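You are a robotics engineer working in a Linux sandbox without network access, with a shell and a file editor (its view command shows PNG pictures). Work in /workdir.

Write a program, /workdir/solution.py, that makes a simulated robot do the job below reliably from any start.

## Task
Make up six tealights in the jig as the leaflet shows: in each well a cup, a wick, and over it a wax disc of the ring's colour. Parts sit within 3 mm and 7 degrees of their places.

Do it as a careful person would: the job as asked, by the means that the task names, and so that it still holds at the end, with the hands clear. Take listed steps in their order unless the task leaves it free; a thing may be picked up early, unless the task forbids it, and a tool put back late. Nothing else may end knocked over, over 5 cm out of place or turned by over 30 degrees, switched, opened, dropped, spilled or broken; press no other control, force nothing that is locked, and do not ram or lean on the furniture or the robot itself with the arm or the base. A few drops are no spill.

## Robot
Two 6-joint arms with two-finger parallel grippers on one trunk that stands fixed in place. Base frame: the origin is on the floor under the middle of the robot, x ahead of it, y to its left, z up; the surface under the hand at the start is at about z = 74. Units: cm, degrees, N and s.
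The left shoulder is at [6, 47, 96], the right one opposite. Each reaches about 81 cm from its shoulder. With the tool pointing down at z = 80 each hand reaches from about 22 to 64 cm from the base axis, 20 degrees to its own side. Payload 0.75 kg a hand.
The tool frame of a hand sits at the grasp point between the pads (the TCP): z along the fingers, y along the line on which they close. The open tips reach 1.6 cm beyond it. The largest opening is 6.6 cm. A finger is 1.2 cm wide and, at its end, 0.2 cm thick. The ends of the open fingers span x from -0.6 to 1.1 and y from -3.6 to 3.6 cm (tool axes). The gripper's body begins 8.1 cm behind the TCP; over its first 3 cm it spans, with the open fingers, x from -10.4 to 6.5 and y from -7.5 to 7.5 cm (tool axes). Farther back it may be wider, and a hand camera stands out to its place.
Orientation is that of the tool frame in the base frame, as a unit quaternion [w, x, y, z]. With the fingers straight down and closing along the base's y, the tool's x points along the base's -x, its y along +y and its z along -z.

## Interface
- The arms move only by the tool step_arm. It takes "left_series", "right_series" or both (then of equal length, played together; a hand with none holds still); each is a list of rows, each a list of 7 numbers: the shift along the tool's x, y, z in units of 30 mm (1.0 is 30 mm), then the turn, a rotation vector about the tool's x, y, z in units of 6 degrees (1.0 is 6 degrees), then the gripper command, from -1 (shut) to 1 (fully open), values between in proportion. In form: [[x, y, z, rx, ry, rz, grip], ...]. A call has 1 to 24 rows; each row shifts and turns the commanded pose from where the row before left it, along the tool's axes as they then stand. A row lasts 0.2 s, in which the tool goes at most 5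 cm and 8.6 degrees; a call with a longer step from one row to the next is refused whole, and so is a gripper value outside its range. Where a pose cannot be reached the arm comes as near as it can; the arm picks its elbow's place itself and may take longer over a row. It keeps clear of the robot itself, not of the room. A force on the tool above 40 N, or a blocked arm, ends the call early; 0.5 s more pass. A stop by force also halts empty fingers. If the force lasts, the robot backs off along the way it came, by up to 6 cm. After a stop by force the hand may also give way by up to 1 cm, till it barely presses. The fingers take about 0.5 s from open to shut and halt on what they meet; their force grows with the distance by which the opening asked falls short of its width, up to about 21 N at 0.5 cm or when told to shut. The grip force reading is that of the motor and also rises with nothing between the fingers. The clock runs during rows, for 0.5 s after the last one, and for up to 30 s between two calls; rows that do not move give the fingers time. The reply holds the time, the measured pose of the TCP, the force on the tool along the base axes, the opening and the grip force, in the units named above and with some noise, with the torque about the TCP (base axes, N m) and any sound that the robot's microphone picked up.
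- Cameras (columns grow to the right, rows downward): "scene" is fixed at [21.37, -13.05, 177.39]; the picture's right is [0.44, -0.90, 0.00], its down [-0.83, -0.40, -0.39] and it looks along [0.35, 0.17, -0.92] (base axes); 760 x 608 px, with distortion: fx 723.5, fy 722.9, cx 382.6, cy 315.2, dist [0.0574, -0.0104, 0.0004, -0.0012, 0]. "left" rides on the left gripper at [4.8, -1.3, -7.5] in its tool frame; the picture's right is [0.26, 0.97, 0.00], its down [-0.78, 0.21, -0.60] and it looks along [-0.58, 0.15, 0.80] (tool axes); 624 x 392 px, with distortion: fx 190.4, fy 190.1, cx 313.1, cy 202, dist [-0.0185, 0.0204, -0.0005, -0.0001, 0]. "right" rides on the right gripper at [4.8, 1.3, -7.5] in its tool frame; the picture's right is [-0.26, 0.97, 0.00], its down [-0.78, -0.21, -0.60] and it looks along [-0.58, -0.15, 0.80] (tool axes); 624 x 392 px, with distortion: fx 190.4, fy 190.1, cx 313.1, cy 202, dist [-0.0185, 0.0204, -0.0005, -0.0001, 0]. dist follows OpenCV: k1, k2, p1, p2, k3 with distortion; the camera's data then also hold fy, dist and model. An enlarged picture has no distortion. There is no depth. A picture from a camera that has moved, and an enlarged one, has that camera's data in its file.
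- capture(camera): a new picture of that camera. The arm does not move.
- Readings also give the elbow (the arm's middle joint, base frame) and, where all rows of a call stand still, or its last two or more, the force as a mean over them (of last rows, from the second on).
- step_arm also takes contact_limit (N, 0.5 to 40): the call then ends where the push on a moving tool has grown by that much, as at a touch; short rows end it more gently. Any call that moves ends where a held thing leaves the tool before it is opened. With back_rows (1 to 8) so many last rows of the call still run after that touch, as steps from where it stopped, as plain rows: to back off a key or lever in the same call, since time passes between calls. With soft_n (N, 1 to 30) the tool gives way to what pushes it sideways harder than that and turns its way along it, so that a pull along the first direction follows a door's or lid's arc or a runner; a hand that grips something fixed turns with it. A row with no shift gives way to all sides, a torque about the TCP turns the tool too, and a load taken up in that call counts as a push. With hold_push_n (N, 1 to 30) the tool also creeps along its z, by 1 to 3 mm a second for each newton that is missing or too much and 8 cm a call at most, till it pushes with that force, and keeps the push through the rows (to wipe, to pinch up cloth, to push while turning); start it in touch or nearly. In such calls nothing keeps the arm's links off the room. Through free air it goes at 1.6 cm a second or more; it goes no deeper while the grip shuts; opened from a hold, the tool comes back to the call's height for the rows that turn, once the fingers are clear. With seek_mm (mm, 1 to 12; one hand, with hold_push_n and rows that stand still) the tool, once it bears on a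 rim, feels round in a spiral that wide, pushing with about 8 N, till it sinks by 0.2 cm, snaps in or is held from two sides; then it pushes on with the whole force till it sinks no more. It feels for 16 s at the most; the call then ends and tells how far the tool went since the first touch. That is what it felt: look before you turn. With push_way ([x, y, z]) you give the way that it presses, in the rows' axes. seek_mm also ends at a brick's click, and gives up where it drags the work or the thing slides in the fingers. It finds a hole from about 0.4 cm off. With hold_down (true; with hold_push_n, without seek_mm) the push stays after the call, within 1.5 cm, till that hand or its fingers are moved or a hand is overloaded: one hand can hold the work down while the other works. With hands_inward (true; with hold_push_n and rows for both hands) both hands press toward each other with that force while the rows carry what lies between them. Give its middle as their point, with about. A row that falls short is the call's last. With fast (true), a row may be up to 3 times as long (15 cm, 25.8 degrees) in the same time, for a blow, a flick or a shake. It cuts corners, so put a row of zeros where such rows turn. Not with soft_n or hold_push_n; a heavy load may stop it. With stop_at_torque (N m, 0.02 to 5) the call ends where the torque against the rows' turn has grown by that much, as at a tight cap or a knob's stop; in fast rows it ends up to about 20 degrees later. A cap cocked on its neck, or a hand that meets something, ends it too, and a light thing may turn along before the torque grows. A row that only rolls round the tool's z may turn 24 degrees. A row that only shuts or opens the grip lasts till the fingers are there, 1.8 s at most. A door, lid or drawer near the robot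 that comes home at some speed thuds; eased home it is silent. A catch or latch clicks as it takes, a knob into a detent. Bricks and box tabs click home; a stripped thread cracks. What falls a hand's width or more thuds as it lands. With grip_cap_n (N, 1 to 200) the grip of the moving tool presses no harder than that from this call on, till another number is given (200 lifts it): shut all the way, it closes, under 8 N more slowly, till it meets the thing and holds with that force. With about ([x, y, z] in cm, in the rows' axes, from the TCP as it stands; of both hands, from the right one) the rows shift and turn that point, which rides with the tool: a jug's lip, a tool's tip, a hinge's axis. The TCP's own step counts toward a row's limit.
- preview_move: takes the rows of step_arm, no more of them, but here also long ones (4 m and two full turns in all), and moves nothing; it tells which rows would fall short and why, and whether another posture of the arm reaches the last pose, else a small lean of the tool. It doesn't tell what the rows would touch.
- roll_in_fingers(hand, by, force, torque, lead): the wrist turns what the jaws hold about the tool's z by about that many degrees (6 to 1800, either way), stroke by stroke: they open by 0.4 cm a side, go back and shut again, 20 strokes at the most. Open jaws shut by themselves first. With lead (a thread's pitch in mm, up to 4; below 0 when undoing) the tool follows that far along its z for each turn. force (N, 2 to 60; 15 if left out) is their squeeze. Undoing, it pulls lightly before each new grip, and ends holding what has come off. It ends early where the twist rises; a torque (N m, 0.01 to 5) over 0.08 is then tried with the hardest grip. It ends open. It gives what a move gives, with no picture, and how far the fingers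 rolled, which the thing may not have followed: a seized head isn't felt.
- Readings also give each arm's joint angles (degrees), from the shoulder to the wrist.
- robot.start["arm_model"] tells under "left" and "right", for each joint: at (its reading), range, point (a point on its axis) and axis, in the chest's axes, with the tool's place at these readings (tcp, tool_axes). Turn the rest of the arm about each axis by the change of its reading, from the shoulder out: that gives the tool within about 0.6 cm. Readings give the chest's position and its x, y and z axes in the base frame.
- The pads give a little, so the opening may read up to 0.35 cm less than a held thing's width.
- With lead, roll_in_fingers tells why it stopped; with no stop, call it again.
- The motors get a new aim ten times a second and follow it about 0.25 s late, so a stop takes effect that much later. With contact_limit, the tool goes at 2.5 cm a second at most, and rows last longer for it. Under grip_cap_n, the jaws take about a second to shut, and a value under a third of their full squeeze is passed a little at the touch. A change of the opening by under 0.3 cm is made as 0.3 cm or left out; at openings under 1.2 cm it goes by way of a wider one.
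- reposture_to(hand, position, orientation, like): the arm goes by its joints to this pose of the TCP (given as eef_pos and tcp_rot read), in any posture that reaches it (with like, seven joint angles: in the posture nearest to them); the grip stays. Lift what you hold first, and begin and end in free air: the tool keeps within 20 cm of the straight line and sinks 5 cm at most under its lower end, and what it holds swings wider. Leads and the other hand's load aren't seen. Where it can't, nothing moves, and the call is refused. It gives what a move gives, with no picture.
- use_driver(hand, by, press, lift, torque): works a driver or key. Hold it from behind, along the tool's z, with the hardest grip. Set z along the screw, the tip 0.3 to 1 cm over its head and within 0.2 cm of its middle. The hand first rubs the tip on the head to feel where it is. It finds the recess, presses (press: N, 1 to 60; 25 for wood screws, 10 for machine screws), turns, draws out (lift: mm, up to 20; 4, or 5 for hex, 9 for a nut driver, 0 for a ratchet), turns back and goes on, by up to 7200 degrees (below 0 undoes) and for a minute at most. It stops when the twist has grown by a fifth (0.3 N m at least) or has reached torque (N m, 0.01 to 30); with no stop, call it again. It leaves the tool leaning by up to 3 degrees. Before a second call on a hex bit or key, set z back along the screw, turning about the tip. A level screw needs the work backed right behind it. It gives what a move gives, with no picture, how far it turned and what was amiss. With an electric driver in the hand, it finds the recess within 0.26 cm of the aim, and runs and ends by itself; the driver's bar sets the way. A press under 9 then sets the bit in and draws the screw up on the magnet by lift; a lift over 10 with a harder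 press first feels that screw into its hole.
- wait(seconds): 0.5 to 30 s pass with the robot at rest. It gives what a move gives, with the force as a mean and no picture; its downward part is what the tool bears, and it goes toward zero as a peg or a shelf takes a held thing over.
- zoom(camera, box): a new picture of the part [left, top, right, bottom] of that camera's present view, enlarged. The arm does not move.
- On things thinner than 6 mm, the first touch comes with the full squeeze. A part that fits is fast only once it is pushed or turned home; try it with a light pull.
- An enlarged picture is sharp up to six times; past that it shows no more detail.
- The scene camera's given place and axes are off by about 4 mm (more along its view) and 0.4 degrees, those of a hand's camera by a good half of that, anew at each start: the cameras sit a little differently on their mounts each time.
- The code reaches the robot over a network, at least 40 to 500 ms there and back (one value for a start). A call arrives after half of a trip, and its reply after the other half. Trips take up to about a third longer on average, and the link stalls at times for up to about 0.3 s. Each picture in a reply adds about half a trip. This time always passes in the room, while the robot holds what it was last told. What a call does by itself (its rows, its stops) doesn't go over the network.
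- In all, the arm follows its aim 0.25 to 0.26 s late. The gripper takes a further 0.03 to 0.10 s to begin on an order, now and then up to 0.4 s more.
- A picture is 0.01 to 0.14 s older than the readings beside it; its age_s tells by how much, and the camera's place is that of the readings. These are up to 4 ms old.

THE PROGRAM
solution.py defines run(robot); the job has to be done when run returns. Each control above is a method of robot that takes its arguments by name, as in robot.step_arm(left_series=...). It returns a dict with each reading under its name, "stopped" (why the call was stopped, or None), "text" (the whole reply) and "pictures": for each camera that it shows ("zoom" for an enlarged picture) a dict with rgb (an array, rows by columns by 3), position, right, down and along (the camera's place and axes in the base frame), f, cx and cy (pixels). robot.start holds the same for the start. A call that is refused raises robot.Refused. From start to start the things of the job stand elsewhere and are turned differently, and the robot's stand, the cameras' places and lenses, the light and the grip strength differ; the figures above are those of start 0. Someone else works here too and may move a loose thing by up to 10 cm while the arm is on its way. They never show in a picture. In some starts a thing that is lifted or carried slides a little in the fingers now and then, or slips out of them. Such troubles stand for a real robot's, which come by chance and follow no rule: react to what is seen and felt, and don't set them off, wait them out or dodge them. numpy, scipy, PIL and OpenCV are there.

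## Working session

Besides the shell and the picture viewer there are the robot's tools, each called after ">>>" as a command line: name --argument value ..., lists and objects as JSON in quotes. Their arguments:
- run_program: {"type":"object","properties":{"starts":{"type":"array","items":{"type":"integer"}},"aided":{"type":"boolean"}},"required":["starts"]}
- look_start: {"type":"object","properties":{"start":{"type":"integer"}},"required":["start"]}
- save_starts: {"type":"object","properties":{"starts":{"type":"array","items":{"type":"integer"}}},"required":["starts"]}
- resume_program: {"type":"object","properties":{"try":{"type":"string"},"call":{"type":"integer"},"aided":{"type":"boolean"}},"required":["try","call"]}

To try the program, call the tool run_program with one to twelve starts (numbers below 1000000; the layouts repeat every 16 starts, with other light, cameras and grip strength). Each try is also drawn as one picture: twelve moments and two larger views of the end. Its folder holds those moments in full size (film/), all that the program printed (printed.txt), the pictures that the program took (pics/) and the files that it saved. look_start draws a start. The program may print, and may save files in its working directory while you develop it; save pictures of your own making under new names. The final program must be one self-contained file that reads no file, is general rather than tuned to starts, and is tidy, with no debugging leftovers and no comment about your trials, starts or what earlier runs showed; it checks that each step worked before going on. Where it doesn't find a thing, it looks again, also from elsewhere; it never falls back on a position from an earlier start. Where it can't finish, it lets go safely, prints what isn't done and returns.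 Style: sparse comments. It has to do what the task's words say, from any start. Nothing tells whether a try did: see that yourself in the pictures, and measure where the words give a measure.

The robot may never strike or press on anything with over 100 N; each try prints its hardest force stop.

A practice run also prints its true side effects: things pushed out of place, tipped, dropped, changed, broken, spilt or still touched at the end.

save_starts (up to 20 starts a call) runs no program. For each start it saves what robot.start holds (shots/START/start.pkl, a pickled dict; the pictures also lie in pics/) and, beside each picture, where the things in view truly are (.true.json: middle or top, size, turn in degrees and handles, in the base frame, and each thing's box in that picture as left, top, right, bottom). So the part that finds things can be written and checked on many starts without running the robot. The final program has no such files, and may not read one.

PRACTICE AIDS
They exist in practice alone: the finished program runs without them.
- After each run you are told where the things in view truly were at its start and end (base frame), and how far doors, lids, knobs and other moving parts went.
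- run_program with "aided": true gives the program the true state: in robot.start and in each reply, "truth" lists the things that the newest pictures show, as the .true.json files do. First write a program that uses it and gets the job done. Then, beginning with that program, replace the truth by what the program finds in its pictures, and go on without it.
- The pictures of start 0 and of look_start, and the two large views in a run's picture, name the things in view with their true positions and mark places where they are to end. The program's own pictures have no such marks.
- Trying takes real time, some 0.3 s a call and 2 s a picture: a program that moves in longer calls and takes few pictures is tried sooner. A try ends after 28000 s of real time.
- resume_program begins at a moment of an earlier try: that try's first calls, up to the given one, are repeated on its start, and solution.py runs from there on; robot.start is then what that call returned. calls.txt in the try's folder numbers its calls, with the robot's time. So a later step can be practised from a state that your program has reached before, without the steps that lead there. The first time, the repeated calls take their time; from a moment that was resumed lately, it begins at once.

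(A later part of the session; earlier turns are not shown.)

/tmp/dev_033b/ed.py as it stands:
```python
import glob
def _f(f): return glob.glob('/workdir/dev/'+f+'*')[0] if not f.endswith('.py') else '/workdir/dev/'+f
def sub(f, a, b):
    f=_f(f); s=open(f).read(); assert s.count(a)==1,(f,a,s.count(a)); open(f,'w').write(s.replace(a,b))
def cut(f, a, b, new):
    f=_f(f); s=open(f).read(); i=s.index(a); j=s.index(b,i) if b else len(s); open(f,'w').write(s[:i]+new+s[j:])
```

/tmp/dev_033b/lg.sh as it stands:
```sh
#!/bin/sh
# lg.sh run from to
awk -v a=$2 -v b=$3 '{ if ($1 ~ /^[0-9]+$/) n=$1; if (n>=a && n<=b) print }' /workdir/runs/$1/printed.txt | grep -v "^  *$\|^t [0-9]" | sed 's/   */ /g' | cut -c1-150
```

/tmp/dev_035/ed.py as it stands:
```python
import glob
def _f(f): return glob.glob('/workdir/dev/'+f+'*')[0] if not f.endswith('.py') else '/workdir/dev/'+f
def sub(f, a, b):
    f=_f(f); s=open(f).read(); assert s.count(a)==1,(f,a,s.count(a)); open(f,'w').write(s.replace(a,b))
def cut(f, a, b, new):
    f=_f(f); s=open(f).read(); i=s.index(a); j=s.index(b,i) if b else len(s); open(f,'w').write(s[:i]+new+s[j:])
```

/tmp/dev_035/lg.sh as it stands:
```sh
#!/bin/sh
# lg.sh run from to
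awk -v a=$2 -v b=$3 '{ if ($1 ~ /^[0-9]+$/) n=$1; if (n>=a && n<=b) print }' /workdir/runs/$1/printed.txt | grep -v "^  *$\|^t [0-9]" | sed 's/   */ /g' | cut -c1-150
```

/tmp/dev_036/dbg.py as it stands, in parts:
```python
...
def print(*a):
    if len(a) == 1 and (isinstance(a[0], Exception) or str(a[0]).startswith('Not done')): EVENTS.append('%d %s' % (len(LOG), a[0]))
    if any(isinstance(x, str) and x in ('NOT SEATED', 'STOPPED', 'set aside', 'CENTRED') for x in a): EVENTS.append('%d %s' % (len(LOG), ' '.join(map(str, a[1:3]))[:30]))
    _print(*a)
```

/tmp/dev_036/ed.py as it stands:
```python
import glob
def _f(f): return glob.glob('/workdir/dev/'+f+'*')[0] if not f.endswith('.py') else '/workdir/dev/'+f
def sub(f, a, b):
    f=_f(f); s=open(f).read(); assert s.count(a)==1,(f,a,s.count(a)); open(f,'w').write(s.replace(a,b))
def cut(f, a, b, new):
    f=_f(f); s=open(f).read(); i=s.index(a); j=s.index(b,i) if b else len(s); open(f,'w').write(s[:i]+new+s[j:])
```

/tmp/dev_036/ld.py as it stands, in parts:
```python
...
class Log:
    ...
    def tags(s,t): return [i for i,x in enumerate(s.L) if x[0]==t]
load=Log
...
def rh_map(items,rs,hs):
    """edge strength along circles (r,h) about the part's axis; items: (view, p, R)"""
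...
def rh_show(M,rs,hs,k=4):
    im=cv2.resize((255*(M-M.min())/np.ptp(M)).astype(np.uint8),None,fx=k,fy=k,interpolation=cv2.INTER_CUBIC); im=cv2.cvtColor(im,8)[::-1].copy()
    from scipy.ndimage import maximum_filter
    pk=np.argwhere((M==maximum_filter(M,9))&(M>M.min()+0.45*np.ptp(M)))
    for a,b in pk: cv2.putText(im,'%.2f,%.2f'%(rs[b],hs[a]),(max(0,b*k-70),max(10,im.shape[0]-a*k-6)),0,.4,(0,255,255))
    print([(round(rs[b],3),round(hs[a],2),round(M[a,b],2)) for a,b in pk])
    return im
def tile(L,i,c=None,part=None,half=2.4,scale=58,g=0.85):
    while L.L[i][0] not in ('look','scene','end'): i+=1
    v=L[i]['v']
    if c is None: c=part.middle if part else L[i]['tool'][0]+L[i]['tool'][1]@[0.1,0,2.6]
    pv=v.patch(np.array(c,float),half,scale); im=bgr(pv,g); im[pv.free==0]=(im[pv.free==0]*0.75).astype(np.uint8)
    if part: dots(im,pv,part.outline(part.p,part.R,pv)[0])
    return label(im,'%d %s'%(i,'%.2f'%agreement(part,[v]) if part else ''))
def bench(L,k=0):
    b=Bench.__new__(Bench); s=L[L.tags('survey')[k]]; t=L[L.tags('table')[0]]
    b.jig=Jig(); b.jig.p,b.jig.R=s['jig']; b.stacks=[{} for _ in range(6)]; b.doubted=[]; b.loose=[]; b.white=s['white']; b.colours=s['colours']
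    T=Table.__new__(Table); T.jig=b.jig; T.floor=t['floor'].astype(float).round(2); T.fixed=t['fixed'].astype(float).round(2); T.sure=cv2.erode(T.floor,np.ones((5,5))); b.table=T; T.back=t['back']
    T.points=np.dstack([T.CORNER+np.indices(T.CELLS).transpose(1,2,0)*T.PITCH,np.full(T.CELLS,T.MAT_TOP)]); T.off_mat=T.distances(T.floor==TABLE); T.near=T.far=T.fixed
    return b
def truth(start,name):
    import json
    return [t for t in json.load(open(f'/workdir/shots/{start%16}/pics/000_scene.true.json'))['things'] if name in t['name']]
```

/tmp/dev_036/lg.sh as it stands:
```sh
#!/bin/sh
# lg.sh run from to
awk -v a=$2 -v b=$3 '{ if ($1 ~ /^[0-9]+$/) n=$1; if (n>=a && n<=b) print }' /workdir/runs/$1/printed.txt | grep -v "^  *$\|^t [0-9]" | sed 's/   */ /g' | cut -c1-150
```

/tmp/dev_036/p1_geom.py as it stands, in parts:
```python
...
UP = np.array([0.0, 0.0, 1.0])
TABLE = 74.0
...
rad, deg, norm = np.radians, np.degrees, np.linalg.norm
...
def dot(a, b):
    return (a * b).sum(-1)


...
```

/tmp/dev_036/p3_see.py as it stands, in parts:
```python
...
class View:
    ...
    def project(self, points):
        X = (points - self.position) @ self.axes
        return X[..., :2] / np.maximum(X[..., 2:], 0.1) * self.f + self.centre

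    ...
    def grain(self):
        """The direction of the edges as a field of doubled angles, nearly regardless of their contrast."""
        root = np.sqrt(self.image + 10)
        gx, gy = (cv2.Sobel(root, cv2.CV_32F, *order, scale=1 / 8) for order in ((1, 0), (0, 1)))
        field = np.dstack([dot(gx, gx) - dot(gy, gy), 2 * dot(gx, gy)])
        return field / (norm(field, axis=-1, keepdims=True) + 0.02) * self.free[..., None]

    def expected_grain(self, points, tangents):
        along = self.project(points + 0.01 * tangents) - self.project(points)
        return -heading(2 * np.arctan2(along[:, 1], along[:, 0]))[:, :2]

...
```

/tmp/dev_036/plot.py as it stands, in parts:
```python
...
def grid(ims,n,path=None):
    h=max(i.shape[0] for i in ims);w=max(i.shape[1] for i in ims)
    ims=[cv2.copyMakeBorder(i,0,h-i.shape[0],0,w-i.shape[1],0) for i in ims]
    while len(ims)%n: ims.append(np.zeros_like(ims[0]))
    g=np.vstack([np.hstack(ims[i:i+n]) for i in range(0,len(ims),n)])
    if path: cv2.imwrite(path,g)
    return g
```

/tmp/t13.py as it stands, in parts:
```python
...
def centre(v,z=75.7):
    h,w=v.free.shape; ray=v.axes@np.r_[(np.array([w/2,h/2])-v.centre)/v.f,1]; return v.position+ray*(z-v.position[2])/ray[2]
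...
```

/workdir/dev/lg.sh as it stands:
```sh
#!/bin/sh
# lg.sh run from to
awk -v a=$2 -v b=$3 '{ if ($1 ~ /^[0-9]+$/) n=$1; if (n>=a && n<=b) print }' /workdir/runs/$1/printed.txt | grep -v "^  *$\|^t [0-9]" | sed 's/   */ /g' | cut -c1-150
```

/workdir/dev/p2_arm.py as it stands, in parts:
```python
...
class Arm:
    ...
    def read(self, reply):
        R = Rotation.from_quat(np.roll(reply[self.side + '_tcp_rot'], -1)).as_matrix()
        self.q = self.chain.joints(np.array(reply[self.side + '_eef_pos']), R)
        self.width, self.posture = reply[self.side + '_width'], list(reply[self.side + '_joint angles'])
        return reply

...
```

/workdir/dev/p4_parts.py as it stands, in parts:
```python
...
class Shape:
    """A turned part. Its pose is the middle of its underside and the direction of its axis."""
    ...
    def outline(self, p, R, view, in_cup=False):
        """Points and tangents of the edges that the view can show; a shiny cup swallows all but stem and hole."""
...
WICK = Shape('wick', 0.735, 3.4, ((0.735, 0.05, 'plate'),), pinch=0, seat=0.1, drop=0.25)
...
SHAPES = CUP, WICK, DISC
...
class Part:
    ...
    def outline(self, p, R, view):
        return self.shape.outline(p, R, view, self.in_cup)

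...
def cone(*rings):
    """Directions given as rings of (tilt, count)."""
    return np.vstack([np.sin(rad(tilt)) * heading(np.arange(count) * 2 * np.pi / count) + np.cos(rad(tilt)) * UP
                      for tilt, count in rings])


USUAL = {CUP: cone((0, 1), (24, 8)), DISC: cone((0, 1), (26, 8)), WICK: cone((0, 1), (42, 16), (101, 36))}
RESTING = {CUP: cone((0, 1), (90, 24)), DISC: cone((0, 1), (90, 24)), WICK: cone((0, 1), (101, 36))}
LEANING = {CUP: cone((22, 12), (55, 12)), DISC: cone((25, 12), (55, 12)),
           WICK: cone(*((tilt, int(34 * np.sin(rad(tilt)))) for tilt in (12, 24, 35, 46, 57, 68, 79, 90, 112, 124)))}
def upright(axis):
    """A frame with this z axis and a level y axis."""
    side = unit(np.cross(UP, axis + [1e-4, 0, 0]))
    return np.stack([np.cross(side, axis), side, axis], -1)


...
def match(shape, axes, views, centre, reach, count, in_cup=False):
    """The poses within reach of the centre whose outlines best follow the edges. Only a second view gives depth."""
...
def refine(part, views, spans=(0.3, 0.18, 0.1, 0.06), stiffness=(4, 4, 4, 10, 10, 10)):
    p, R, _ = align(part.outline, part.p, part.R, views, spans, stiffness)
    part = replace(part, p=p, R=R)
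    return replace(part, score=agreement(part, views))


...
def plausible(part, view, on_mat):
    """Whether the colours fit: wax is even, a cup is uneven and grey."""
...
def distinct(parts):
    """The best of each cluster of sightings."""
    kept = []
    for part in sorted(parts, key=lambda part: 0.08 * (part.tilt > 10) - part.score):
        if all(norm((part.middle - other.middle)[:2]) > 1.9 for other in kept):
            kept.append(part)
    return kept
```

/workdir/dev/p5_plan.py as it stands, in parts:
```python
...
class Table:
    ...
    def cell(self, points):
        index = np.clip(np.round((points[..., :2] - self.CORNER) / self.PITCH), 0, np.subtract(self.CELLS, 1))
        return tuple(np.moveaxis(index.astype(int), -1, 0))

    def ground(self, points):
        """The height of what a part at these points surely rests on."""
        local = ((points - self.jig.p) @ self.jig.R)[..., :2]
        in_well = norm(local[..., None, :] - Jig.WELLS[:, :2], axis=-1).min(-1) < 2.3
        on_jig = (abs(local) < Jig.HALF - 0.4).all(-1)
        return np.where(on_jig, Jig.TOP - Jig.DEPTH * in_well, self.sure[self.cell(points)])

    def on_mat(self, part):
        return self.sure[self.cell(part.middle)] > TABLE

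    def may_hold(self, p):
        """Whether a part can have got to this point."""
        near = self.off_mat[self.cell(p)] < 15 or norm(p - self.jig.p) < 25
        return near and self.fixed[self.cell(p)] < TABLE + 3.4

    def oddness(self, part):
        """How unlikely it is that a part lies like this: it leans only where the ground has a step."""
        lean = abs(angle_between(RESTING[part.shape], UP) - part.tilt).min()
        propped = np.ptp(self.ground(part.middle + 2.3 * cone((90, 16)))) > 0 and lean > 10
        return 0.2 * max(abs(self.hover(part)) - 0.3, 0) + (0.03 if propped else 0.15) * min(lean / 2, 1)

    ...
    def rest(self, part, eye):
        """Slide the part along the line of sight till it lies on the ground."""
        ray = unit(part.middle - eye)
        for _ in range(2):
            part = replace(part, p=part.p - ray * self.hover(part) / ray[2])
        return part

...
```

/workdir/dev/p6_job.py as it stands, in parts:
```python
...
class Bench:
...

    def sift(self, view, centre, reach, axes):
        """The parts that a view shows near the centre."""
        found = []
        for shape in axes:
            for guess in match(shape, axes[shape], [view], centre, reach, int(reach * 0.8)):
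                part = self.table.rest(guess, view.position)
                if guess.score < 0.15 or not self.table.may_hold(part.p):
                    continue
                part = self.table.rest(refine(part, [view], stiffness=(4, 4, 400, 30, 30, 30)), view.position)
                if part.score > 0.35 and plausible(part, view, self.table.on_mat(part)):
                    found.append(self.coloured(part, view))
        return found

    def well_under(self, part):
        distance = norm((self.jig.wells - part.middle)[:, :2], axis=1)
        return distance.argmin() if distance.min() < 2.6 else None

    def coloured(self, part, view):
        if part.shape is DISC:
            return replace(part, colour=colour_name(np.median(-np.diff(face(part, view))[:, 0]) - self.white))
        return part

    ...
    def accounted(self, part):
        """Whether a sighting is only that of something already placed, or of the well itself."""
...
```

View /tmp/a.png

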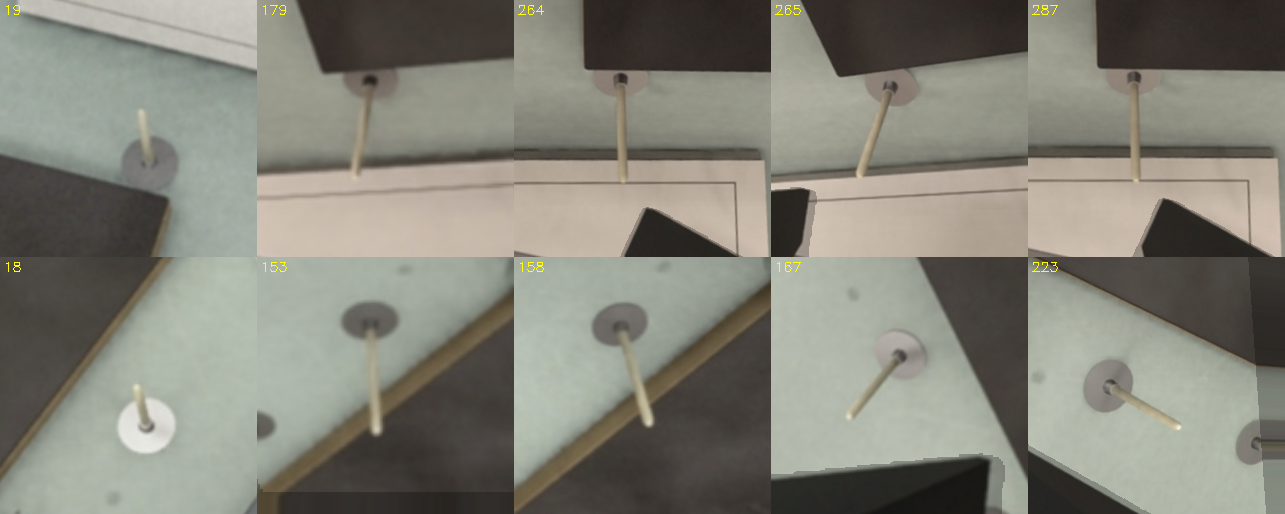

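```bash
cd /workdir && cat > /tmp/t49.py <<'E'
exec(open('/workdir/dev/ld.py').read())
for run,c,ids in (('037_start17',[68.35,18.4,75.7],[19,179,264,265]),('037_start23',[51.4,11.4,75.7],[18,153,158,167,223])):
    L=load(run); b=bench(L); c=np.array(c); part=Part(WICK,c-1.7*UP,np.eye(3))
    print(run,'may_hold',b.table.may_hold(part.p),b.table.fixed[b.table.cell(part.p)],b.table.back,'ground',b.table.ground(part.p),b.table.on_mat(part))
    for i in ids:
        v=L[i]['v']
        g=match(WICK,cone((0,1)),[v],c,1.5,1)[0]; r=b.table.rest(g,v.position); f=b.table.rest(refine(r,[v],stiffness=(4,4,400,30,30,30)),v.position)
        print(i,g,r,f,plausible(f,v,b.table.on_mat(f)),b.table.may_hold(r.p),'%.2f'%b.table.oddness(f))
    s=L[L.tags('survey')[0]]; print(s['loose'])
E
python3 /tmp/t49.py
```

```text
037_start17 may_hold True 74.0 70.9 ground 74.0 False
19 <wick [68.35 18.4  74.  ] t0@0 s0.84> <wick [68.35 18.4  74.  ] t0@0 s0.84> <wick [68.35 18.4  74.01] t0@-166 s0.60> True True 0.04
179 <wick [68.39 18.31 74.08] t0@0 s0.66> <wick [68.47 18.28 74.  ] t0@0 s0.66> <wick [68.36 18.37 74.09] t7@-24 s0.46> True True 0.15
264 <wick [68.41 18.4  74.07] t0@0 s0.68> <wick [68.49 18.4  74.  ] t0@0 s0.68> <wick [68.39 18.37 74.01] t1@145 s0.41> True True 0.04
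265 <wick [68.39 18.31 74.08] t0@0 s0.71> <wick [68.46 18.26 74.  ] t0@0 s0.71> <wick [68.38 18.32 74.01] t1@117 s0.46> True True 0.04
[<cup [50.23 29.23 74.93] t1@-6 s0.75>, <cup [55.39 34.94 74.98] t2@-132 s0.70>, <cup [67.06 38.82 74.95] t1@-145 s0.65>, <cup [40.5  17.15 74.64] t21@-135 s0.63>, <cup [58.13 40.68 75.57] t22@-127 s0.50>, <cup [48.43 40.96 74.75] t24@-135 s0.38>, <wick [ 45.75 -17.67  74.9 ] t0@110 s0.82>, <wick [61.49 35.65 74.9 ] t0@-165 s0.81>, <wick [48.85 21.35 74.9 ] t0@-160 s0.78>, <wick [ 57.27 -23.64  74.91] t0@128 s0.74>, <wick [68.35 18.4  74.01] t0@-180 s0.62>, <cdisc [ 50.68 -23.27  74.95] t2@136 s0.94>, <cdisc [ 66.86 -20.73  74.95] t2@134 s0.93>, <gdisc [ 54.49 -30.58  74.95] t2@120 s0.92>, <rdisc [ 41.27 -12.02  74.73] t7@130 s0.91>, <gdisc [ 67.48 -11.15  74.32] t11@89 s0.80>]
037_start23 may_hold True 74.0 71.5 ground 74.0 False
18 <wick [51.47 11.45 74.03] t0@0 s0.70> <wick [51.48 11.45 74.  ] t0@0 s0.70> <wick [51.43 11.4  74.01] t1@-124 s0.73> True True 0.06
153 <wick [51.45 11.43 74.07] t0@0 s1.00> <wick [51.53 11.49 74.  ] t0@0 s1.00> <wick [51.48 11.45 74.01] t1@62 s0.68> True True 0.04
158 <wick [51.45 11.43 74.07] t0@0 s1.00> <wick [51.5  11.49 74.  ] t0@0 s1.00> <wick [51.45 11.44 74.  ] t0@141 s0.73> True True 0.01
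167 <wick [51.44 11.47 73.97] t0@0 s0.61> <wick [51.43 11.5  74.  ] t0@0 s0.61> <wick [51.46 11.46 74.03] t2@108 s0.60> True True 0.15
223 <wick [51.47 11.44 74.05] t0@0 s0.88> <wick [51.5  11.43 74.  ] t0@0 s0.88> <wick [51.5  11.41 74.  ] t0@142 s0.68> True True 0.02
[<cup [46.88 25.94 74.97] t2@128 s0.75>, <cup [53.32 31.48 74.96] t2@-122 s0.72>, <cup [60.56 32.66 74.96] t2@-127 s0.70>, <cup [46.23 34.45 74.94] t1@-102 s0.66>, <cup [64.39 12.74 74.65] t21@-92 s0.70>, <cup [66.68 19.56 75.64] t24@-146 s0.50>, <wick [ 49.51 -34.31  74.91] t1@120 s0.77>, <wick [ 63.17 -17.51  74.91] t0@154 s0.72>, <wick [ 58.89 -16.14  74.91] t0@174 s0.68>, <wick [46.96 12.68 74.73] t99@-89 s0.75>, <cdisc [ 54.17 -17.86  74.93] t1@173 s0.94>, <cdisc [ 47.59 -23.07  74.92] t1@174 s0.94>, <rdisc [ 58.29 -36.24  74.94] t1@136 s0.92>, <gdisc [ 49.39 -29.21  74.93] t1@135 s0.92>, <rdisc [ 46.96 -17.28  74.93] t1@52 s0.92>, <gdisc [ 67.99 -23.48  74.94] t1@-180 s0.87>]
```

```bash
cd /workdir && cat > /tmp/t50.py <<'E'
exec(open('/workdir/dev/ld.py').read())
L=load('037_start23'); b=bench(L); c=np.array([51.45,11.43,75.7])
centres = [np.array([x, y, TABLE + 1.5]) for x, y in product((31, 48, 65), np.arange(-42.5, 45, 17))]
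def dbg(v,centre,reach,axes):
    for n,g in enumerate(match(WICK,axes,[v],centre,reach,int(reach*0.8)+6)):
        r=b.table.rest(g,v.position); f=b.table.rest(refine(r,[v],stiffness=(4,4,400,30,30,30)),v.position)
        print('  ',n,r,f,plausible(f,v,b.table.on_mat(f)),'<<<' if norm(r.middle-c)<2.5 else '')
k=[i for i,x in enumerate(centres) if norm(x-c)<6][0]; print(centres[k]); dbg(L[3+k]['v'],centres[k],12.5,USUAL[WICK])
for i in (153,158):
    v=L[i]['v']; t=v.tool; cen=t[0]-t[1][:,2]*(t[0][2]-75.5)/t[1][2,2]; print(i,cen)
    if norm(cen-c)<12: dbg(v,cen,7.5,np.vstack([RESTING[WICK],LEANING[WICK]]))
E
python3 /tmp/t50.py
```

```text
[48.   8.5 75.5]
   0 <wick [46.98 12.71 74.72] t101@-90 s0.87> <wick [46.97 12.68 74.72] t100@-89 s0.71> True 
   1 <wick [62.88 12.83 75.34] t101@170 s0.85> <wick [62.86 13.04 75.27] t101@175 s0.59> False 
   2 <wick [59.05  5.47 76.92] t101@160 s0.83> <wick [59.01  5.44 76.92] t101@161 s0.26> False 
   3 <wick [53.3   4.13 76.92] t101@-50 s0.83> <wick [53.42  4.   76.93] t96@-50 s0.31> False 
   4 <wick [52.4  -1.06 76.92] t101@160 s0.83> <wick [52.48 -1.07 76.92] t100@162 s0.27> False 
   5 <wick [57.59  1.01 76.92] t101@160 s0.82> <wick [57.67  1.03 76.92] t100@160 s0.26> False 
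   6 <wick [57.46  6.61 76.92] t101@-60 s0.81> <wick [57.48  6.65 76.92] t100@-61 s0.27> False 
   7 <wick [52.83 -2.64 76.92] t101@130 s0.81> <wick [52.77 -2.57 76.93] t98@132 s0.26> False 
   8 <wick [50.57 -5.74 76.92] t101@150 s0.81> <wick [50.45 -5.68 76.92] t100@149 s0.26> False 
   9 <wick [52.41  5.53 76.92] t101@160 s0.81> <wick [52.42  5.5  76.92] t101@162 s0.24> False 
   10 <wick [47.5  -0.53 76.92] t101@-90 s0.81> <wick [47.4  -0.65 76.92] t100@-86 s0.26> False 
   11 <wick [52.17 -0.8  76.92] t101@-90 s0.80> <wick [52.15 -0.7  76.92] t101@-92 s0.27> False 
   12 <wick [56.01  7.01 76.92] t101@-130 s0.80> <wick [56.03  6.99 76.92] t101@-130 s0.25> False 
   13 <wick [58.76  5.62 76.92] t101@-90 s0.80> <wick [58.8   5.71 76.92] t101@-93 s0.26> False 
   14 <wick [43.18 13.36 75.18] t101@170 s0.79> <wick [43.14 13.54 75.27] t102@175 s0.57> False 
   15 <wick [52.85  3.94 76.92] t101@130 s0.79> <wick [52.77  4.07 76.92] t100@132 s0.23> False 
153 [43.86  9.96 75.5 ]
   0 <wick [46.39 12.21 75.9 ] t124@-77 s0.96> <wick [46.27 12.23 75.83] t123@-73 s0.71> True 
   1 <wick [51.58 11.38 74.73] t90@42 s0.92> <wick [51.35 11.3  74.73] t86@39 s0.20> True <<<
   2 <wick [35.92  9.09 74.72] t79@0 s0.90> <wick [35.69  9.2  74.73] t82@-2 s0.34> False 
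   3 <wick [40.55  8.16 75.27] t112@139 s0.86> <wick [40.66  8.05 75.41] t115@140 s0.33> False 
   4 <wick [39.64 13.97 74.72] t79@-22 s0.85> <wick [39.72 14.04 74.73] t81@-22 s0.39> False 
   5 <wick [39.66  8.67 75.9 ] t124@-51 s0.84> <wick [39.58  8.73 75.9 ] t124@-51 s0.37> False 
   6 <wick [39.56 13.35 74.62] t57@90 s0.83> <wick [39.81 13.12 74.62] t58@98 s0.60> False 
   7 <wick [51.87 12.05 75.55] t101@150 s0.82> <wick [51.96 11.97 75.55] t101@151 s0.51> False <<<
   8 <wick [57.62 12.45 75.9 ] t124@154 s0.82> <wick [57.59 12.41 75.96] t125@155 s0.36> False 
   9 <wick [40.64  4.22 74.68] t68@93 s0.81> <wick [40.63  4.15 74.69] t71@95 s0.36> False 
   10 <wick [35.07  7.72 74.68] t68@23 s0.80> <wick [34.83  7.58 74.69] t69@22 s0.30> False 
   11 <wick [45.56 11.75 76.17] t112@139 s0.77> <wick [45.71 11.67 76.06] t110@136 s0.27> False 
158 [53.61  9.87 75.5 ]
   0 <wick [63.83 12.71 75.27] t112@163 s1.00> <wick [63.58 12.74 75.4 ] t114@161 s0.25> False 
   1 <wick [56.95 10.99 74.72] t79@44 s0.97> <wick [56.85 10.95 74.72] t77@42 s0.35> False 
   2 <wick [46.56 12.48 75.9 ] t124@-77 s0.95> <wick [46.61 12.45 75.98] t126@-81 s0.62> True 
   3 <wick [51.63 11.55 76.17] t112@139 s0.94> <wick [51.67 11.37 76.26] t114@135 s0.35> False <<<
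   4 <wick [51.06 11.   74.72] t79@55 s0.91> <wick [51.06 10.87 74.72] t79@56 s0.67> True <<<
   5 <wick [57.34 11.35 76.17] t112@139 s0.86> <wick [57.52 11.4  75.98] t109@136 s0.40> False 
   6 <wick [52.45 12.93 74.68] t68@-12 s0.83> <wick [52.29 12.88 74.68] t68@-9 s0.37> False 
   7 <wick [47.44 13.15 74.68] t68@-12 s0.81> <wick [47.12 13.1  74.69] t70@-10 s0.40> False 
   8 <wick [46.21 14.16 74.73] t90@-21 s0.76> <wick [46.17 14.17 74.73] t89@-22 s0.38> False 
   9 <wick [47.58 12.75 75.9 ] t124@154 s0.67> <wick [47.45 12.75 75.99] t126@155 s0.29> False 
   10 <wick [46.72  7.93 74.73] t90@85 s0.66> <wick [46.73  8.01 74.73] t91@86 s0.34> False 
   11 <wick [63.38 11.8  75.9 ] t124@39 s0.53> <wick [62.98 11.65 76.03] t127@40 s0.07> False 
```

```bash
cd /workdir && cat > /tmp/t51.py <<'E'
exec(open('/workdir/dev/ld.py').read())
L=load('037_start17'); b=bench(L); c=np.array([68.39,18.37,75.7]); part=Part(WICK,c-1.7*UP,np.eye(3))
for i in (264,265):
    view=L[i]['v']; f=refine(part,[view])
    patch = view.patch(f.middle, 2.6, min(20, view.f / norm(f.middle - view.position)))
    points, tangents, _ = f.outline(f.p, f.R, patch)
    pixels = tuple(np.round(patch.project(points)[:, ::-1]).astype(int).T)
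    print(f,dot(cv2.GaussianBlur(patch.grain(), (0, 0), 0.7)[pixels], patch.expected_grain(points, tangents)).round(1))
E
python3 /tmp/t51.py; sh dev/lg.sh 037_start24 205 222; sh dev/lg.sh 037_start24 286 300;  sh dev/lg.sh 037_start22 245 290
```

```text
<wick [68.38 18.37 74.01] t1@148 s0.41> [-0.  -0.   0.1 -0.1 -0.1 -0.3 -0.8  0.4  0.8  0.9  0.8  0.8  0.9  0.9  0.8  0.3 -0.7 -0.6  0.5  0.7  0.8  0.3 -0.1  0.5  0.4 -0.4 -0.3  0.   0.1 -0.  -0.1  0.   0.9  0.8  0.9  0.9  0.9  0.9  0.9  0.9  0.9  0.8  0.5
 -0.3  0.8  0.9 -0.3  0.8  0.9  0.  -0.2  0.7  0.7  0.8  0.9  0.9  0.9  0.9  0.9  0.9  0.7  0.9  1.  -0.4  0.9  0.9 -0.2  0.1  0.4  0.4  0.3  0.4  0.4  0.4  0.2]
<wick [68.4  18.31 73.99] t1@116 s0.47> [ 0.3  0.3 -0.   0.   0.1 -0.1 -0.1 -0.2 -0.5  0.7  0.9  0.9  0.9  0.9  0.9  0.4 -0.8 -0.3  0.8  0.9  0.8  0.8  0.8  0.8  0.8  0.6  0.6  0.8  0.3  0.1  0.6  0.5  0.8  0.5  0.9  0.9  0.9  1.   0.9  0.9  0.9  0.9  0.9
  0.9  0.6  0.8  0.2  0.6  0.6 -0.2  0.5  0.8  0.9  0.9  0.8  0.6  0.9  0.9  0.9  0.9  0.9  0.9  0.9  0.8 -0.4 -0.4 -0.1 -0.3 -0.5 -0.6 -0.6 -0.   0.4]
 207 843 ident <wick [ 67.74 -29.59 74.04] t0@-160 s0.52> hover 0.04
 208 843 grasp right tilt 23 beta 22 [0.98 0. 3.27] q [ 17. 22. -44. -6. 43. 8.] room [1.04]
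 208 853 settle [-0.7 0.3 0.4] (0.1, 0.06, 6) [-6.2, -2.0, -0.4]
 210 860 held [0.86 0.02 3.44] beta 17 d [-0.06 0.02 0.11] 4.9 deg s0.67 w 0.16
 213 867 held [0.86 0.02 3.44] beta 18 d [ 0.01 0. -0.01] 0.4 deg s0.46 w 0.16
 215 867 jig d [0.04 0.01 0.02] -0.05 deg q0.89
 215 870 settle [1.2 1.1 1.1] (0.3, 0.5, 3) [1.3, 1.9, 4.1]
 215 876 settle [0.1 0.2 0.6] (0.05, 0.08, 12) [1.0, 0.2, -0.9]
 217 883 NOT SEATED 5 <wick [40.66 -0.68 76.03] t0@-163 s0.38> off [-0.09 -0.08 0.35]
no wick there
 245 1026 jig d [-0.01 0. 0.01] 0.06 deg q0.88
 245 1026 SEATED 4 <wick [39.28 -6.5 75.68] t0@-169 s0.54> off [ 0.07 -0.08 0. ]
 246 1030 settle [ 0.2 0.1 -0.2] (0.05, 0.12, 16) [-0.7, 0.7, -1.9]
 246 1032 settle [-1. 0.5 -0.9] (0.3, 0.5, 3) [1.0, 2.0, 3.2]
 246 1034 settle [-0.3 0.1 -0.2] (0.05, 0.12, 12) [2.4, 1.8, 3.1]
 246 1036 settle [-0.9 -0.4 0.1] (0.12, 0.08, 3) [0.4, 0.5, -1.7]
 248 1044 SEATED 4 <rdisc [39.15 -6.49 75.73] t0@-120 s0.45> off [-0.06 -0.06 -0.04]
 251 1050 ident <rdisc [ 59.97 -25.96 74.96] t0@177 s0.91> hover 0.06
 252 1050 grasp right tilt 8 beta 8 [ 0.2 -0. 2.18] q [ 21. 22. -42. 2. 64. 6.] room [0.38]
 252 1058 settle [ 0.2 0.1 -0.4] (0.1, 0.06, 6) [-0.5, -0.5, 3.0]
 254 1067 held [-0.66 -0. 1.79] beta 10 d [-0.89 -0. -0.34] 17.3 deg s0.20 w 0.00
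the disc is not in the fingers as it was
 275 1077 survey [34.64 -0.68 76.2 ] -24.92 [0, 0, 4] [0, 0, 4]
 278 1121 ident <rdisc [ 62.9 -25.26 74.97] t0@176 s0.91> hover 0.07
 279 1121 grasp right tilt 15 beta 15 [ 0.4 -0. 2.21] q [ 21. 20. -40. 1. 57. 5.] room [0.38]
 279 1130 settle [-0.4 0.1 0.2] (0.1, 0.06, 6) [3.5, 1.3, 2.2]
 281 1138 held [0.09 0. 2.06] beta 15 d [-0.28 0. -0.18] 0.6 deg s0.81 w 3.37
 282 1152 settle [ 0.4 0.3 -0.1] (0.3, 0.08, 4) [1.5, 2.6, -0.4]
 284 1160 ident <rdisc [ 33.33 -17.82 74.03] t0@98 s0.90> hover 0.03
 285 1160 set aside
 287 1167 ident <rdisc [ 33.34 -17.81 74.04] t0@-90 s0.91> hover 0.04
 288 1167 grasp right tilt 8 beta 7 [0.2 0. 2.18] q [ 46. 50. -101. 2. 33. 5.] room [0.38]
 288 1175 settle [-0.7 0.3 -0.5] (0.1, 0.06, 6) [-5.4, -4.7, 2.6]
 290 1183 held [0.15 0.01 2.2 ] beta 7 d [0. 0.01 0.07] 0.2 deg s0.84 w 3.34
```

```bash
cd /workdir && sh dev/lg.sh 037_start37 326 470 | cut -c1-125
```

```text
 326 1336 settle [ 0. -0.1 1. ] (0.05, 0.12, 16) [-3.1, -7.1, -2.1]
 326 1338 settle [-0.2 -1.4 -2. ] (0.3, 0.5, 3) [-0.4, -2.3, 2.5]
 326 1339 settle [0.1 0.2 0.6] (0.05, 0.12, 12) [-6.3, -12.2, 1.9]
 326 1341 settle [ 0.1 -0.8 -0.7] (0.12, 0.08, 3) [-0.2, 0.0, 3.8]
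 328 1348 SEATED 3 <gdisc [33.52 2.95 75.74] t0@-154 s0.62> off [-0.04 -0.11 -0.04]
 331 1355 ident <cdisc [ 67.49 -17.01 74.75] t26@0 s0.75> hover 0.00
 332 1355 grasp right tilt 29 beta 53 [ 0.78 -0. 1.89] q [ 25. 9. -22. 4. 50. 7.] room [0.24]
 332 1368 settle [-1.4 -0.3 -2.9] (0.1, 0.06, 6) [-3.2, -0.8, -1.8]
 334 1375 held [0.58 0. 1.73] beta 59 d [0.08 0. 0.02] 6.5 deg s0.73 w 3.31
 335 1393 settle [-0.2 0.5 0.2] (0.3, 0.08, 4) [-6.0, -2.4, -0.1]
 337 1401 ident <cdisc [ 31.78 -15.9 73.97] t0@54 s0.75> hover -0.03
 338 1401 set aside
 340 1414 ident <cdisc [ 31.8 -15.93 73.99] t0@-168 s0.91> hover -0.01
 341 1414 grasp right tilt 15 beta 15 [0.4 0. 2.21] q [ 49. 52. -108. 5. 21. -15.] room [0.38]
 341 1423 settle [ 0.3 -0.1 -0.2] (0.1, 0.06, 6) [0.5, 0.2, -2.2]
 343 1431 held [ 0.32 -0.01 2.23] beta 15 d [-0.07 -0.01 0.04] 0.6 deg s0.71 w 3.28
 344 1435 STOPPED stopped in row 11 (right hand): the held thing left the tool; the commanded pose is now the measured one
stopped in row 11 (right hand): the held thing left the tool; the commanded pose is now the measured one
 364 1442 survey [33.64 -0.27 76.2 ] 0.31 [0, 0, 0] [0, 0, 1]
 371 1490 ident <cdisc [ 35.86 -11.19 73.86] t0@-136 s0.71> hover -0.14
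 372 1490 grasp right tilt 15 beta 15 [0.4 0. 2.21] q [ 50. 45. -93. 0. 29. -4.] room [0.38]
 372 1500 settle [-0.3 0.2 0.1] (0.1, 0.06, 6) [-2.2, -2.8, -0.5]
 374 1508 held [ 0.39 -0. 2.21] beta 14 d [ 0.01 -0. -0.01] 0.9 deg s0.45 w 3.36
 379 1518 held [0.37 0. 2.25] beta 13 d [-0.02 0. 0.04] 0.1 deg s0.44 w 3.36
 381 1518 jig d [-0.04 -0.04 0.02] 0.02 deg q0.79
 381 1518 SEATED 5 <wick [40.18 3.03 75.68] t0@-21 s0.59> off [-0.01 0.01 0. ]
 382 1523 settle [-0.1 0. 0.4] (0.05, 0.12, 16) [-6.0, -8.6, -1.5]
 382 1525 settle [ 0.9 -1.3 -1.1] (0.3, 0.5, 3) [-4.7, -8.2, 2.1]
 382 1528 settle [-0.4 -0.1 0.2] (0.05, 0.12, 12) [-0.1, -0.2, -1.1]
 382 1531 settle [-0.1 -0.1 -0.6] (0.12, 0.08, 3) [-0.6, 0.0, 2.8]
 384 1538 NOT SEATED 5 <cdisc [40.08 2.95 75.88] t0@-135 s-0.00> off [-0.12 -0.07 0.11]
no disc there
 405 1548 survey [33.64 -0.27 76.2 ] 0.31 [0, 0, 0] [0, 0, 1]
 410 1593 NOT SEATED 5 <cdisc [40.27 3.09 75.65] t0@91 s0.00> off [ 0.03 0.03 -0.1 ]
 411 1593 ident <cdisc [40.09 3.05 75.71] t0@143 s0.57> hover 0.16
 412 1601 settle [-0.1 -0.5 0.3] (0.1, 0.06, 6) [-5.5, 6.7, -1.1]
 412 1609 CENTRED disc
 414 1614 NOT SEATED 5 <cdisc [40.28 3.07 75.67] t0@13 s0.07> off [ 0.04 0.01 -0.08]
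 415 1614 ident <cdisc [40.1 3.05 75.76] t0@97 s0.61> hover 0.21
 416 1621 settle [-0.3 0.3 -0.6] (0.1, 0.06, 6) [-2.5, 3.0, 3.8]
 416 1628 CENTRED disc
 418 1634 NOT SEATED 5 <cdisc [40.22 3.02 75.71] t0@-138 s-0.21> off [-0.02 -0.05 -0.04]
 419 1634 ident <cdisc [40.26 3.18 75.51] t0@137 s0.57> hover -0.04
no room to grip the disc
 422 1642 survey [33.64 -0.27 76.2 ] 0.32 [0, 0, 1] [0, 0, 1]
 425 1649 NOT SEATED 5 <cdisc [40.27 3.05 75.73] t0@-48 s-0.11> off [ 0.04 -0.02 -0.02]
 426 1649 ident <cdisc [39.86 3.3 75.56] t12@-31 s0.60> hover -0.35
 427 1657 settle [-0.1 -0. 0.4] (0.1, 0.06, 6) [-2.0, 3.3, 3.2]
 427 1664 CENTRED disc
 429 1671 NOT SEATED 5 <cdisc [40.3 3.02 75.59] t0@-24 s-0.05> off [ 0.06 -0.04 -0.16]
 430 1671 ident <cdisc [40.43 2.98 75.46] t18@153 s0.70> hover -0.61
 431 1681 settle [-0.4 0.2 0.6] (0.1, 0.06, 6) [-5.8, 6.6, -1.8]
 431 1688 CENTRED disc
 433 1694 NOT SEATED 5 <cdisc [40.2 3.04 75.77] t0@-158 s-0.07> off [-0.04 -0.02 0.02]
 434 1694 ident <cdisc [40.29 3.11 75.19] t0@26 s0.55> hover -0.36
no room to grip the disc
 437 1702 survey [33.64 -0.27 76.2 ] 0.31 [0, 0, 1] [0, 0, 1]
 440 1710 NOT SEATED 5 <cdisc [40.17 3.02 75.82] t0@-151 s-0.07> off [-0.06 -0.04 0.07]
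 441 1710 ident <cdisc [39.92 3.27 75.5 ] t12@-27 s0.59> hover -0.40
 442 1720 settle [-0.2 -0.5 0.5] (0.1, 0.06, 6) [3.0, -3.5, 2.8]
 442 1727 CENTRED disc
 444 1734 NOT SEATED 5 <cdisc [40.27 3.03 75.72] t0@-69 s0.02> off [ 0.03 -0.03 -0.03]
 445 1734 ident <cdisc [40.9 2.57 75.8 ] t53@144 s0.63> hover -1.11
 446 1734 grasp left tilt 1 beta 53 [-1.04 0. 2.09] q [-52. 26. -49. 1. 67. -18.] room [-0.63]
 446 1746 settle [-0.5 -0.1 -0.8] (0.1, 0.06, 6) [-2.5, 3.3, 2.9]
 448 1753 held [-1.11 -0. 2.03] beta 53 d [-0.01 -0. 0.03] 0.2 deg s0.55 w 3.60
 453 1767 held [-1.19 -0.01 2.04] beta 52 d [-0.08 -0. 0.01] 0.9 deg s0.55 w 3.65
 455 1767 jig d [ 0.02 0.05 -0. ] -0.01 deg q0.68
 455 1767 NOT SEATED 5 <wick [40.26 3.11 75.65] t0@0 s0.00> off [0. 0. 0.]
the wick no longer stands in its place
 456 1782 settle [-0.4 -0. 1.1] (0.3, 0.08, 4) [-2.2, 1.4, 4.8]
 458 1790 ident <cdisc [32.46 15.78 73.91] t0@51 s0.71> hover -0.09
 459 1790 set aside
 461 1797 survey [33.64 -0.27 76.2 ] 0.31 [0, 1, 1] [0, 1, 1]
 464 1804 NOT SEATED 5 <wick [40.21 3.06 75.6 ] t2@-166 s-0.07> off [-0.1 -0.02 -0.05]
no wick there
```

```bash
cd /workdir && cat > /tmp/t52.py <<'E'
exec(open('/workdir/dev/ld.py').read())
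L=load('037_start37'); ims=[]
for i in (338,341,369,370,372,378,382,383,408,409):
    t=L[i]['tool'] if 'tool' in L[i] else None
    c={338:[31.8,-15.9,74.6],369:[35.86,-11.19,74.5],370:[35.86,-11.19,74.5]}.get(i,[40.2,3.05,76.6] if i>380 else None)
    ims.append(tile(L,i,c,half=2.8,scale=45))
L=load('037_start24')
for i in (212,215,216,219,220): ims.append(tile(L,i,None if i==212 else [40.75,-0.6,77],half=2.8,scale=45))
grid(ims,5,'/tmp/a.png')
E
python3 /tmp/t52.py
```

```text
(no output)
```

View /tmp/a.png

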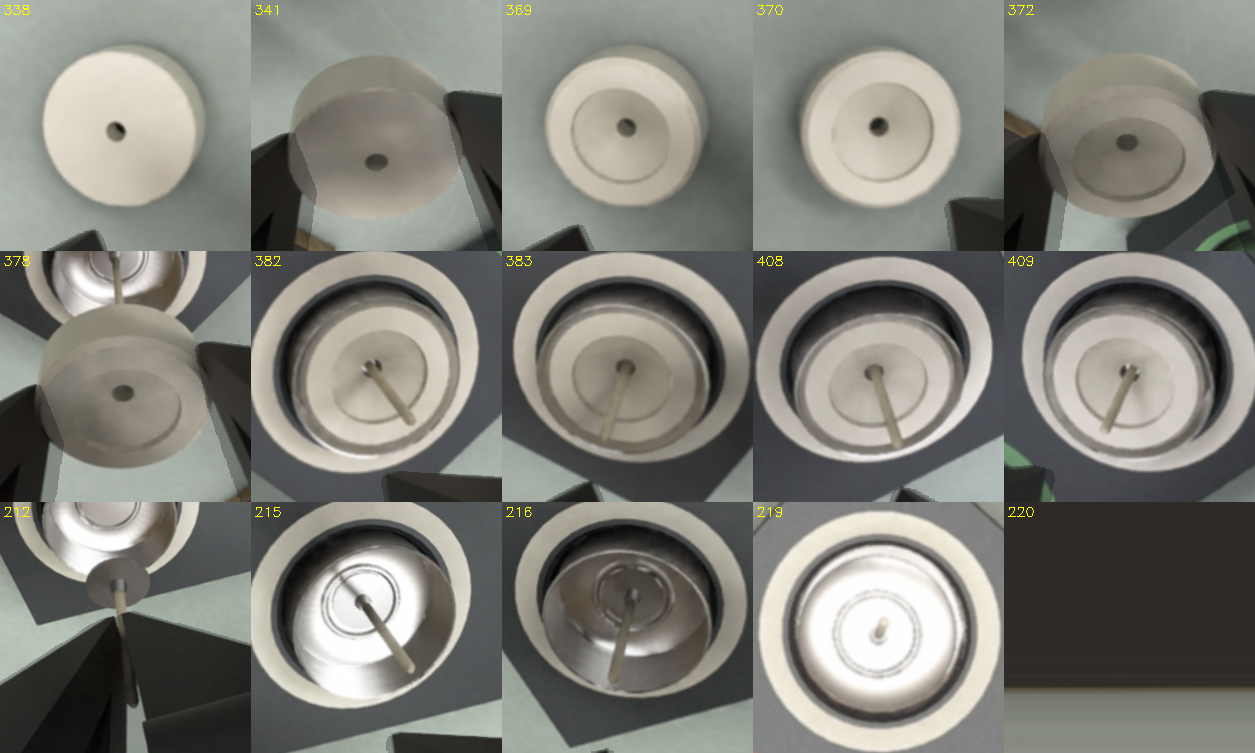

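```bash
cd /workdir && cat dev/svy.py; ls shots | tr '\n' ' '; ls runs/037_start17/pics | head -3; ls runs/037_start17/pics | wc -l; du -sh runs; df -h /workdir | tail -1
```

```text
exec(open('/workdir/dev/ld.py').read())
def resurvey(run,st):
    L=load(run); b=bench(L,0); first=L.tags('survey')[0]; ks=[k for k in L.tags('scene') if k<first][-18:]
    centres = [np.array([x, y, TABLE + 1.5]) for x, y in product((31, 48, 65), np.arange(-42.5, 45, 17))]
    found=[]; t0=time.time()
    for k,c in zip(ks,centres):
        v=L[k]['v']
        for p in b.sift(v,c,12.5,{WICK:USUAL[WICK]}): p.k=k; p.e=ends_show(p,v); found.append(p)
    T=[np.array(t['centre']) for t in truth(st,'wick')]; kept=distinct(found)
    print(run,'%.0fs'%(time.time()-t0),' '.join('%s%.2f/%.1f/t%d'%('*' if min(norm((p.middle-t)[:2]) for t in T)<2 else '',p.score,p.e,p.tilt) for p in kept[:10]), 'missed',[t for t in T if all(norm((p.middle-t)[:2])>2 for p in kept)])
    return L,kept
if __name__=='__main__':
    ims=[]
    for run in sys.argv[1:]:
        L,kept=resurvey(run,int(run.split('start')[1]))
        ims+=[tile(L,p.k,part=p,half=2.3,scale=26) for p in kept[:10]]+[np.zeros((119,119,3),np.uint8)]*max(10-len(kept),0)
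    grid(ims,10,'/workdir/pics/a.png')
0 1 10 11 12 13 14 15 2 3 4 5 6 7 8 9 000_left.json
000_left.png
000_right.json
932
8.3G	runs
/dev/vda        252G  9.8G   72G  13% /
```

```bash
cd /workdir && cat > /tmp/ed3.py <<'E'
exec(open('/workdir/dev/ed.py').read())
cut('p6_job',"    def sift(self","    def well_under",'''    def sift(self, view, centre, reach, axes):
        """The parts that a view shows near the centre. Upright ones are sought apart: many lines pass for a wick."""
        found = []
        for shape in axes:
            guesses = match(shape, axes[shape][:1], [view], centre, reach, int(0.7 * reach)) \\
                + match(shape, axes[shape][1:], [view], centre, reach, int((2.5 if shape is WICK else 0.7) * reach))
            for guess in guesses:
                part = self.table.rest(guess, view.position)
                if guess.score < (0.4 if shape is WICK else 0.15) or not self.table.may_hold(part.p):
                    continue
                part = self.table.rest(refine(part, [view], stiffness=(4, 4, 400, 30, 30, 30)), view.position)
                if part.score > 0.35 and plausible(part, view, self.table.on_mat(part)):
                    found.append(self.coloured(part, view))
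        return found

''')
E
python3 /tmp/ed3.py; cat > dev/svy.py <<'E'
exec(open('/workdir/dev/ld.py').read())
def resurvey(run,st,shapes=SHAPES):
    L=load(run); b=bench(L,0); first=L.tags('survey')[0]; ks=[k for k in L.tags('scene') if k<first][-18:]
    centres = [np.array([x, y, TABLE + 1.5]) for x, y in product((31, 48, 65), np.arange(-42.5, 45, 17))]
    found=[]; t0=time.time()
    for k,c in zip(ks,centres):
        v=L[k]['v']
        for p in b.sift(v,c,12.5,{s:USUAL[s] for s in shapes}): p.k=k; found.append(p)
    kept=distinct([p for p in found if not b.accounted(p)]); out=[]
    for s in shapes:
        T=[np.array(t['centre']) for t in truth(st,s.name)]; K=sorted([p for p in kept if p.shape is s],key=lambda p:-p.score)
        out.append(s.name[0].upper()+' '+' '.join('%s%d%s'%('*' if min(norm((p.middle-t)[:2]) for t in T)<2 else '',100*p.score,'t%d'%p.tilt if p.tilt>8 else '') for p in K[:9])+''.join(' MISS%s'%t for t in T if all(norm((p.middle-t)[:2])>2 for p in K)))
    print(run[:3],run[9:],'%.0fs'%(time.time()-t0),' | '.join(out),flush=True)
    return L,kept
if __name__=='__main__':
    for run in sys.argv[1:]: resurvey(run,int(run.split('start')[1]))
E
(python3 dev/svy.py 034_start0 037_start17 037_start18 036_start19 036_start20 037_start37 > /tmp/o1.txt & python3 dev/svy.py 037_start22 037_start23 037_start24 036_start25 036_start27 > /tmp/o2.txt; wait); cat /tmp/o1.txt /tmp/o2.txt
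```

```text
037 22 37s C 72 *70 *67 *64t9 *63t20 *54t13 | W *78 *77 *77 *74 74 *70 37 | D 93 *93 *92t10 *85t25 *84t35 *78t19
037 23 39s C *74 *71 70t20 *69 *64 *49t24 | W 76 *74t98 *72 *72 *68 *47 36 | D *94 93 *92 *92 *92 *87
037 24 39s C *73 73 *70 *68 *65 *60t16 37t22 | W *79 *79 *77 *76 72 *57 38 | D 93 *93 *93 *92 *91 *87t23
036 25 39s C 72t8 *72t21 *71 *70t9 *69 *65 | W *81 77t100 *74 *72t101 *68t100 *67 | D 93t9 *92t9 *92 *92 *91t10 *91 58t26 56t24 55t28
036 27 40s C 78 *73t26 *72 *71 *69 *66 56t30 54t30 54t30 | W *83 81 *67t100 *63 *62t101 *58t100 43t100 41t100 39 | D *92 *91 91 *88 *88 *82 57t30 54t30 52t30Traceback (most recent call last):
  File "/workdir/dev/svy.py", line 16, in <module>
    for run in sys.argv[1:]: resurvey(run,int(run.split('start')[1]))
                             ~~~~~~~~^^^^^^^^^^^^^^^^^^^^^^^^^^^^^^^^
  File "/workdir/dev/svy.py", line 3, in resurvey
    L=load(run); b=bench(L,0); first=L.tags('survey')[0]; ks=[k for k in L.tags('scene') if k<first][-18:]
                   ~~~~~^^^^^
  File "<string>", line 67, in bench
IndexError: list index out of range
```

```bash
cd /workdir; sed -i 's/^exec(open/exec(open/' dev/svy.py; (python3 dev/svy.py 033_start0 037_start17 037_start18 > /tmp/o1.txt 2>&1 & python3 dev/svy.py 036_start19 036_start20 037_start37 > /tmp/o2.txt 2>&1; wait); cat /tmp/o1.txt /tmp/o2.txt | cut -c1-260
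```

```text
033 0 35s C 73 *70 *67 *65t26 *64t20 *63t23 | W *82 *80 *78 *75 75 *75 41 | D 93 *92 *92 *91 *86 *84t23 57t23 57t28 57t23
037 17 36s C 75 *70 *65 *63t9 *50t21 *39t23 | W 82 *81 *80 *78 *73 *60 | D 93 *92 *91 *90 *90t25 *80t19
037 18 36s C *73 71 *71 *70 *67 *65 | W *83 *79 *78 77 *71 *69 | D *92 *91 *91 90 *90t19 *84t24 61t29 60t28 59t28
036 19 35s C 75 *73 *71t22 *70t8 *68 *63 | W *76 *75 *74t100 *71 68 *66t98 | D *93 93 *92 *92 *92 *82t28 59t23 58t28 58t23
036 20 36s C *81 *81 73 *72 *70 *63t19 35t26 | W 80t99 *80 *75 *72 *59 *49 | D *93 93 *92 *92 *91 *90 56t24 55t24
037 37 36s C *72 *70t28 *68 66 *65t22 *54t11 | W *79 *78 *77t42 *76 *72 61t47 35 | D 93 *93 *90 *89 *89 *86t23
```

```bash
cd /workdir && cat > /tmp/t53.py <<'E'
exec(open('/workdir/dev/ld.py').read())
L=load('037_start37')
views=[L[i]['v'] for i in (369,370)]
OUT=Shape('o',1.7,1.2,((1.7,1.2,'top'),(1.7,0,'bottom')),0,0,0)
p0=np.array([35.86,-11.19,75.2]); R0=upright(-UP); print(R0)
f=refine(Part(OUT,p0,R0),views,(0.2,0.15,0.1,0.06),(4,4,4,1e6,1e6,10)); print(f)
rs=np.arange(0.1,1.9,0.015); hs=np.arange(-0.4,1.5,0.015)
M=rh_map([(v,f.p,f.R) for v in views],rs,hs); cv2.imwrite('/tmp/a.png',rh_show(M,rs,hs,5))
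E
python3 /tmp/t53.py
```

```text
[[-1. -0. -0.]
 [-0.  1. -0.]
 [ 0.  0. -1.]]
<o [ 35.86 -11.19  75.07] t180@32 s0.87>
[(np.float64(1.585), np.float64(-0.2), np.float64(0.46)), (np.float64(1.09), np.float64(-0.17), np.float64(0.53)), (np.float64(1.06), np.float64(-0.01), np.float64(0.45)), (np.float64(1.705), np.float64(0.01), np.float64(0.64)), (np.float64(0.1), np.float64(0.08), np.float64(0.44)), (np.float64(0.22), np.float64(0.44), np.float64(0.74)), (np.float64(0.115), np.float64(0.76), np.float64(0.56))]
```

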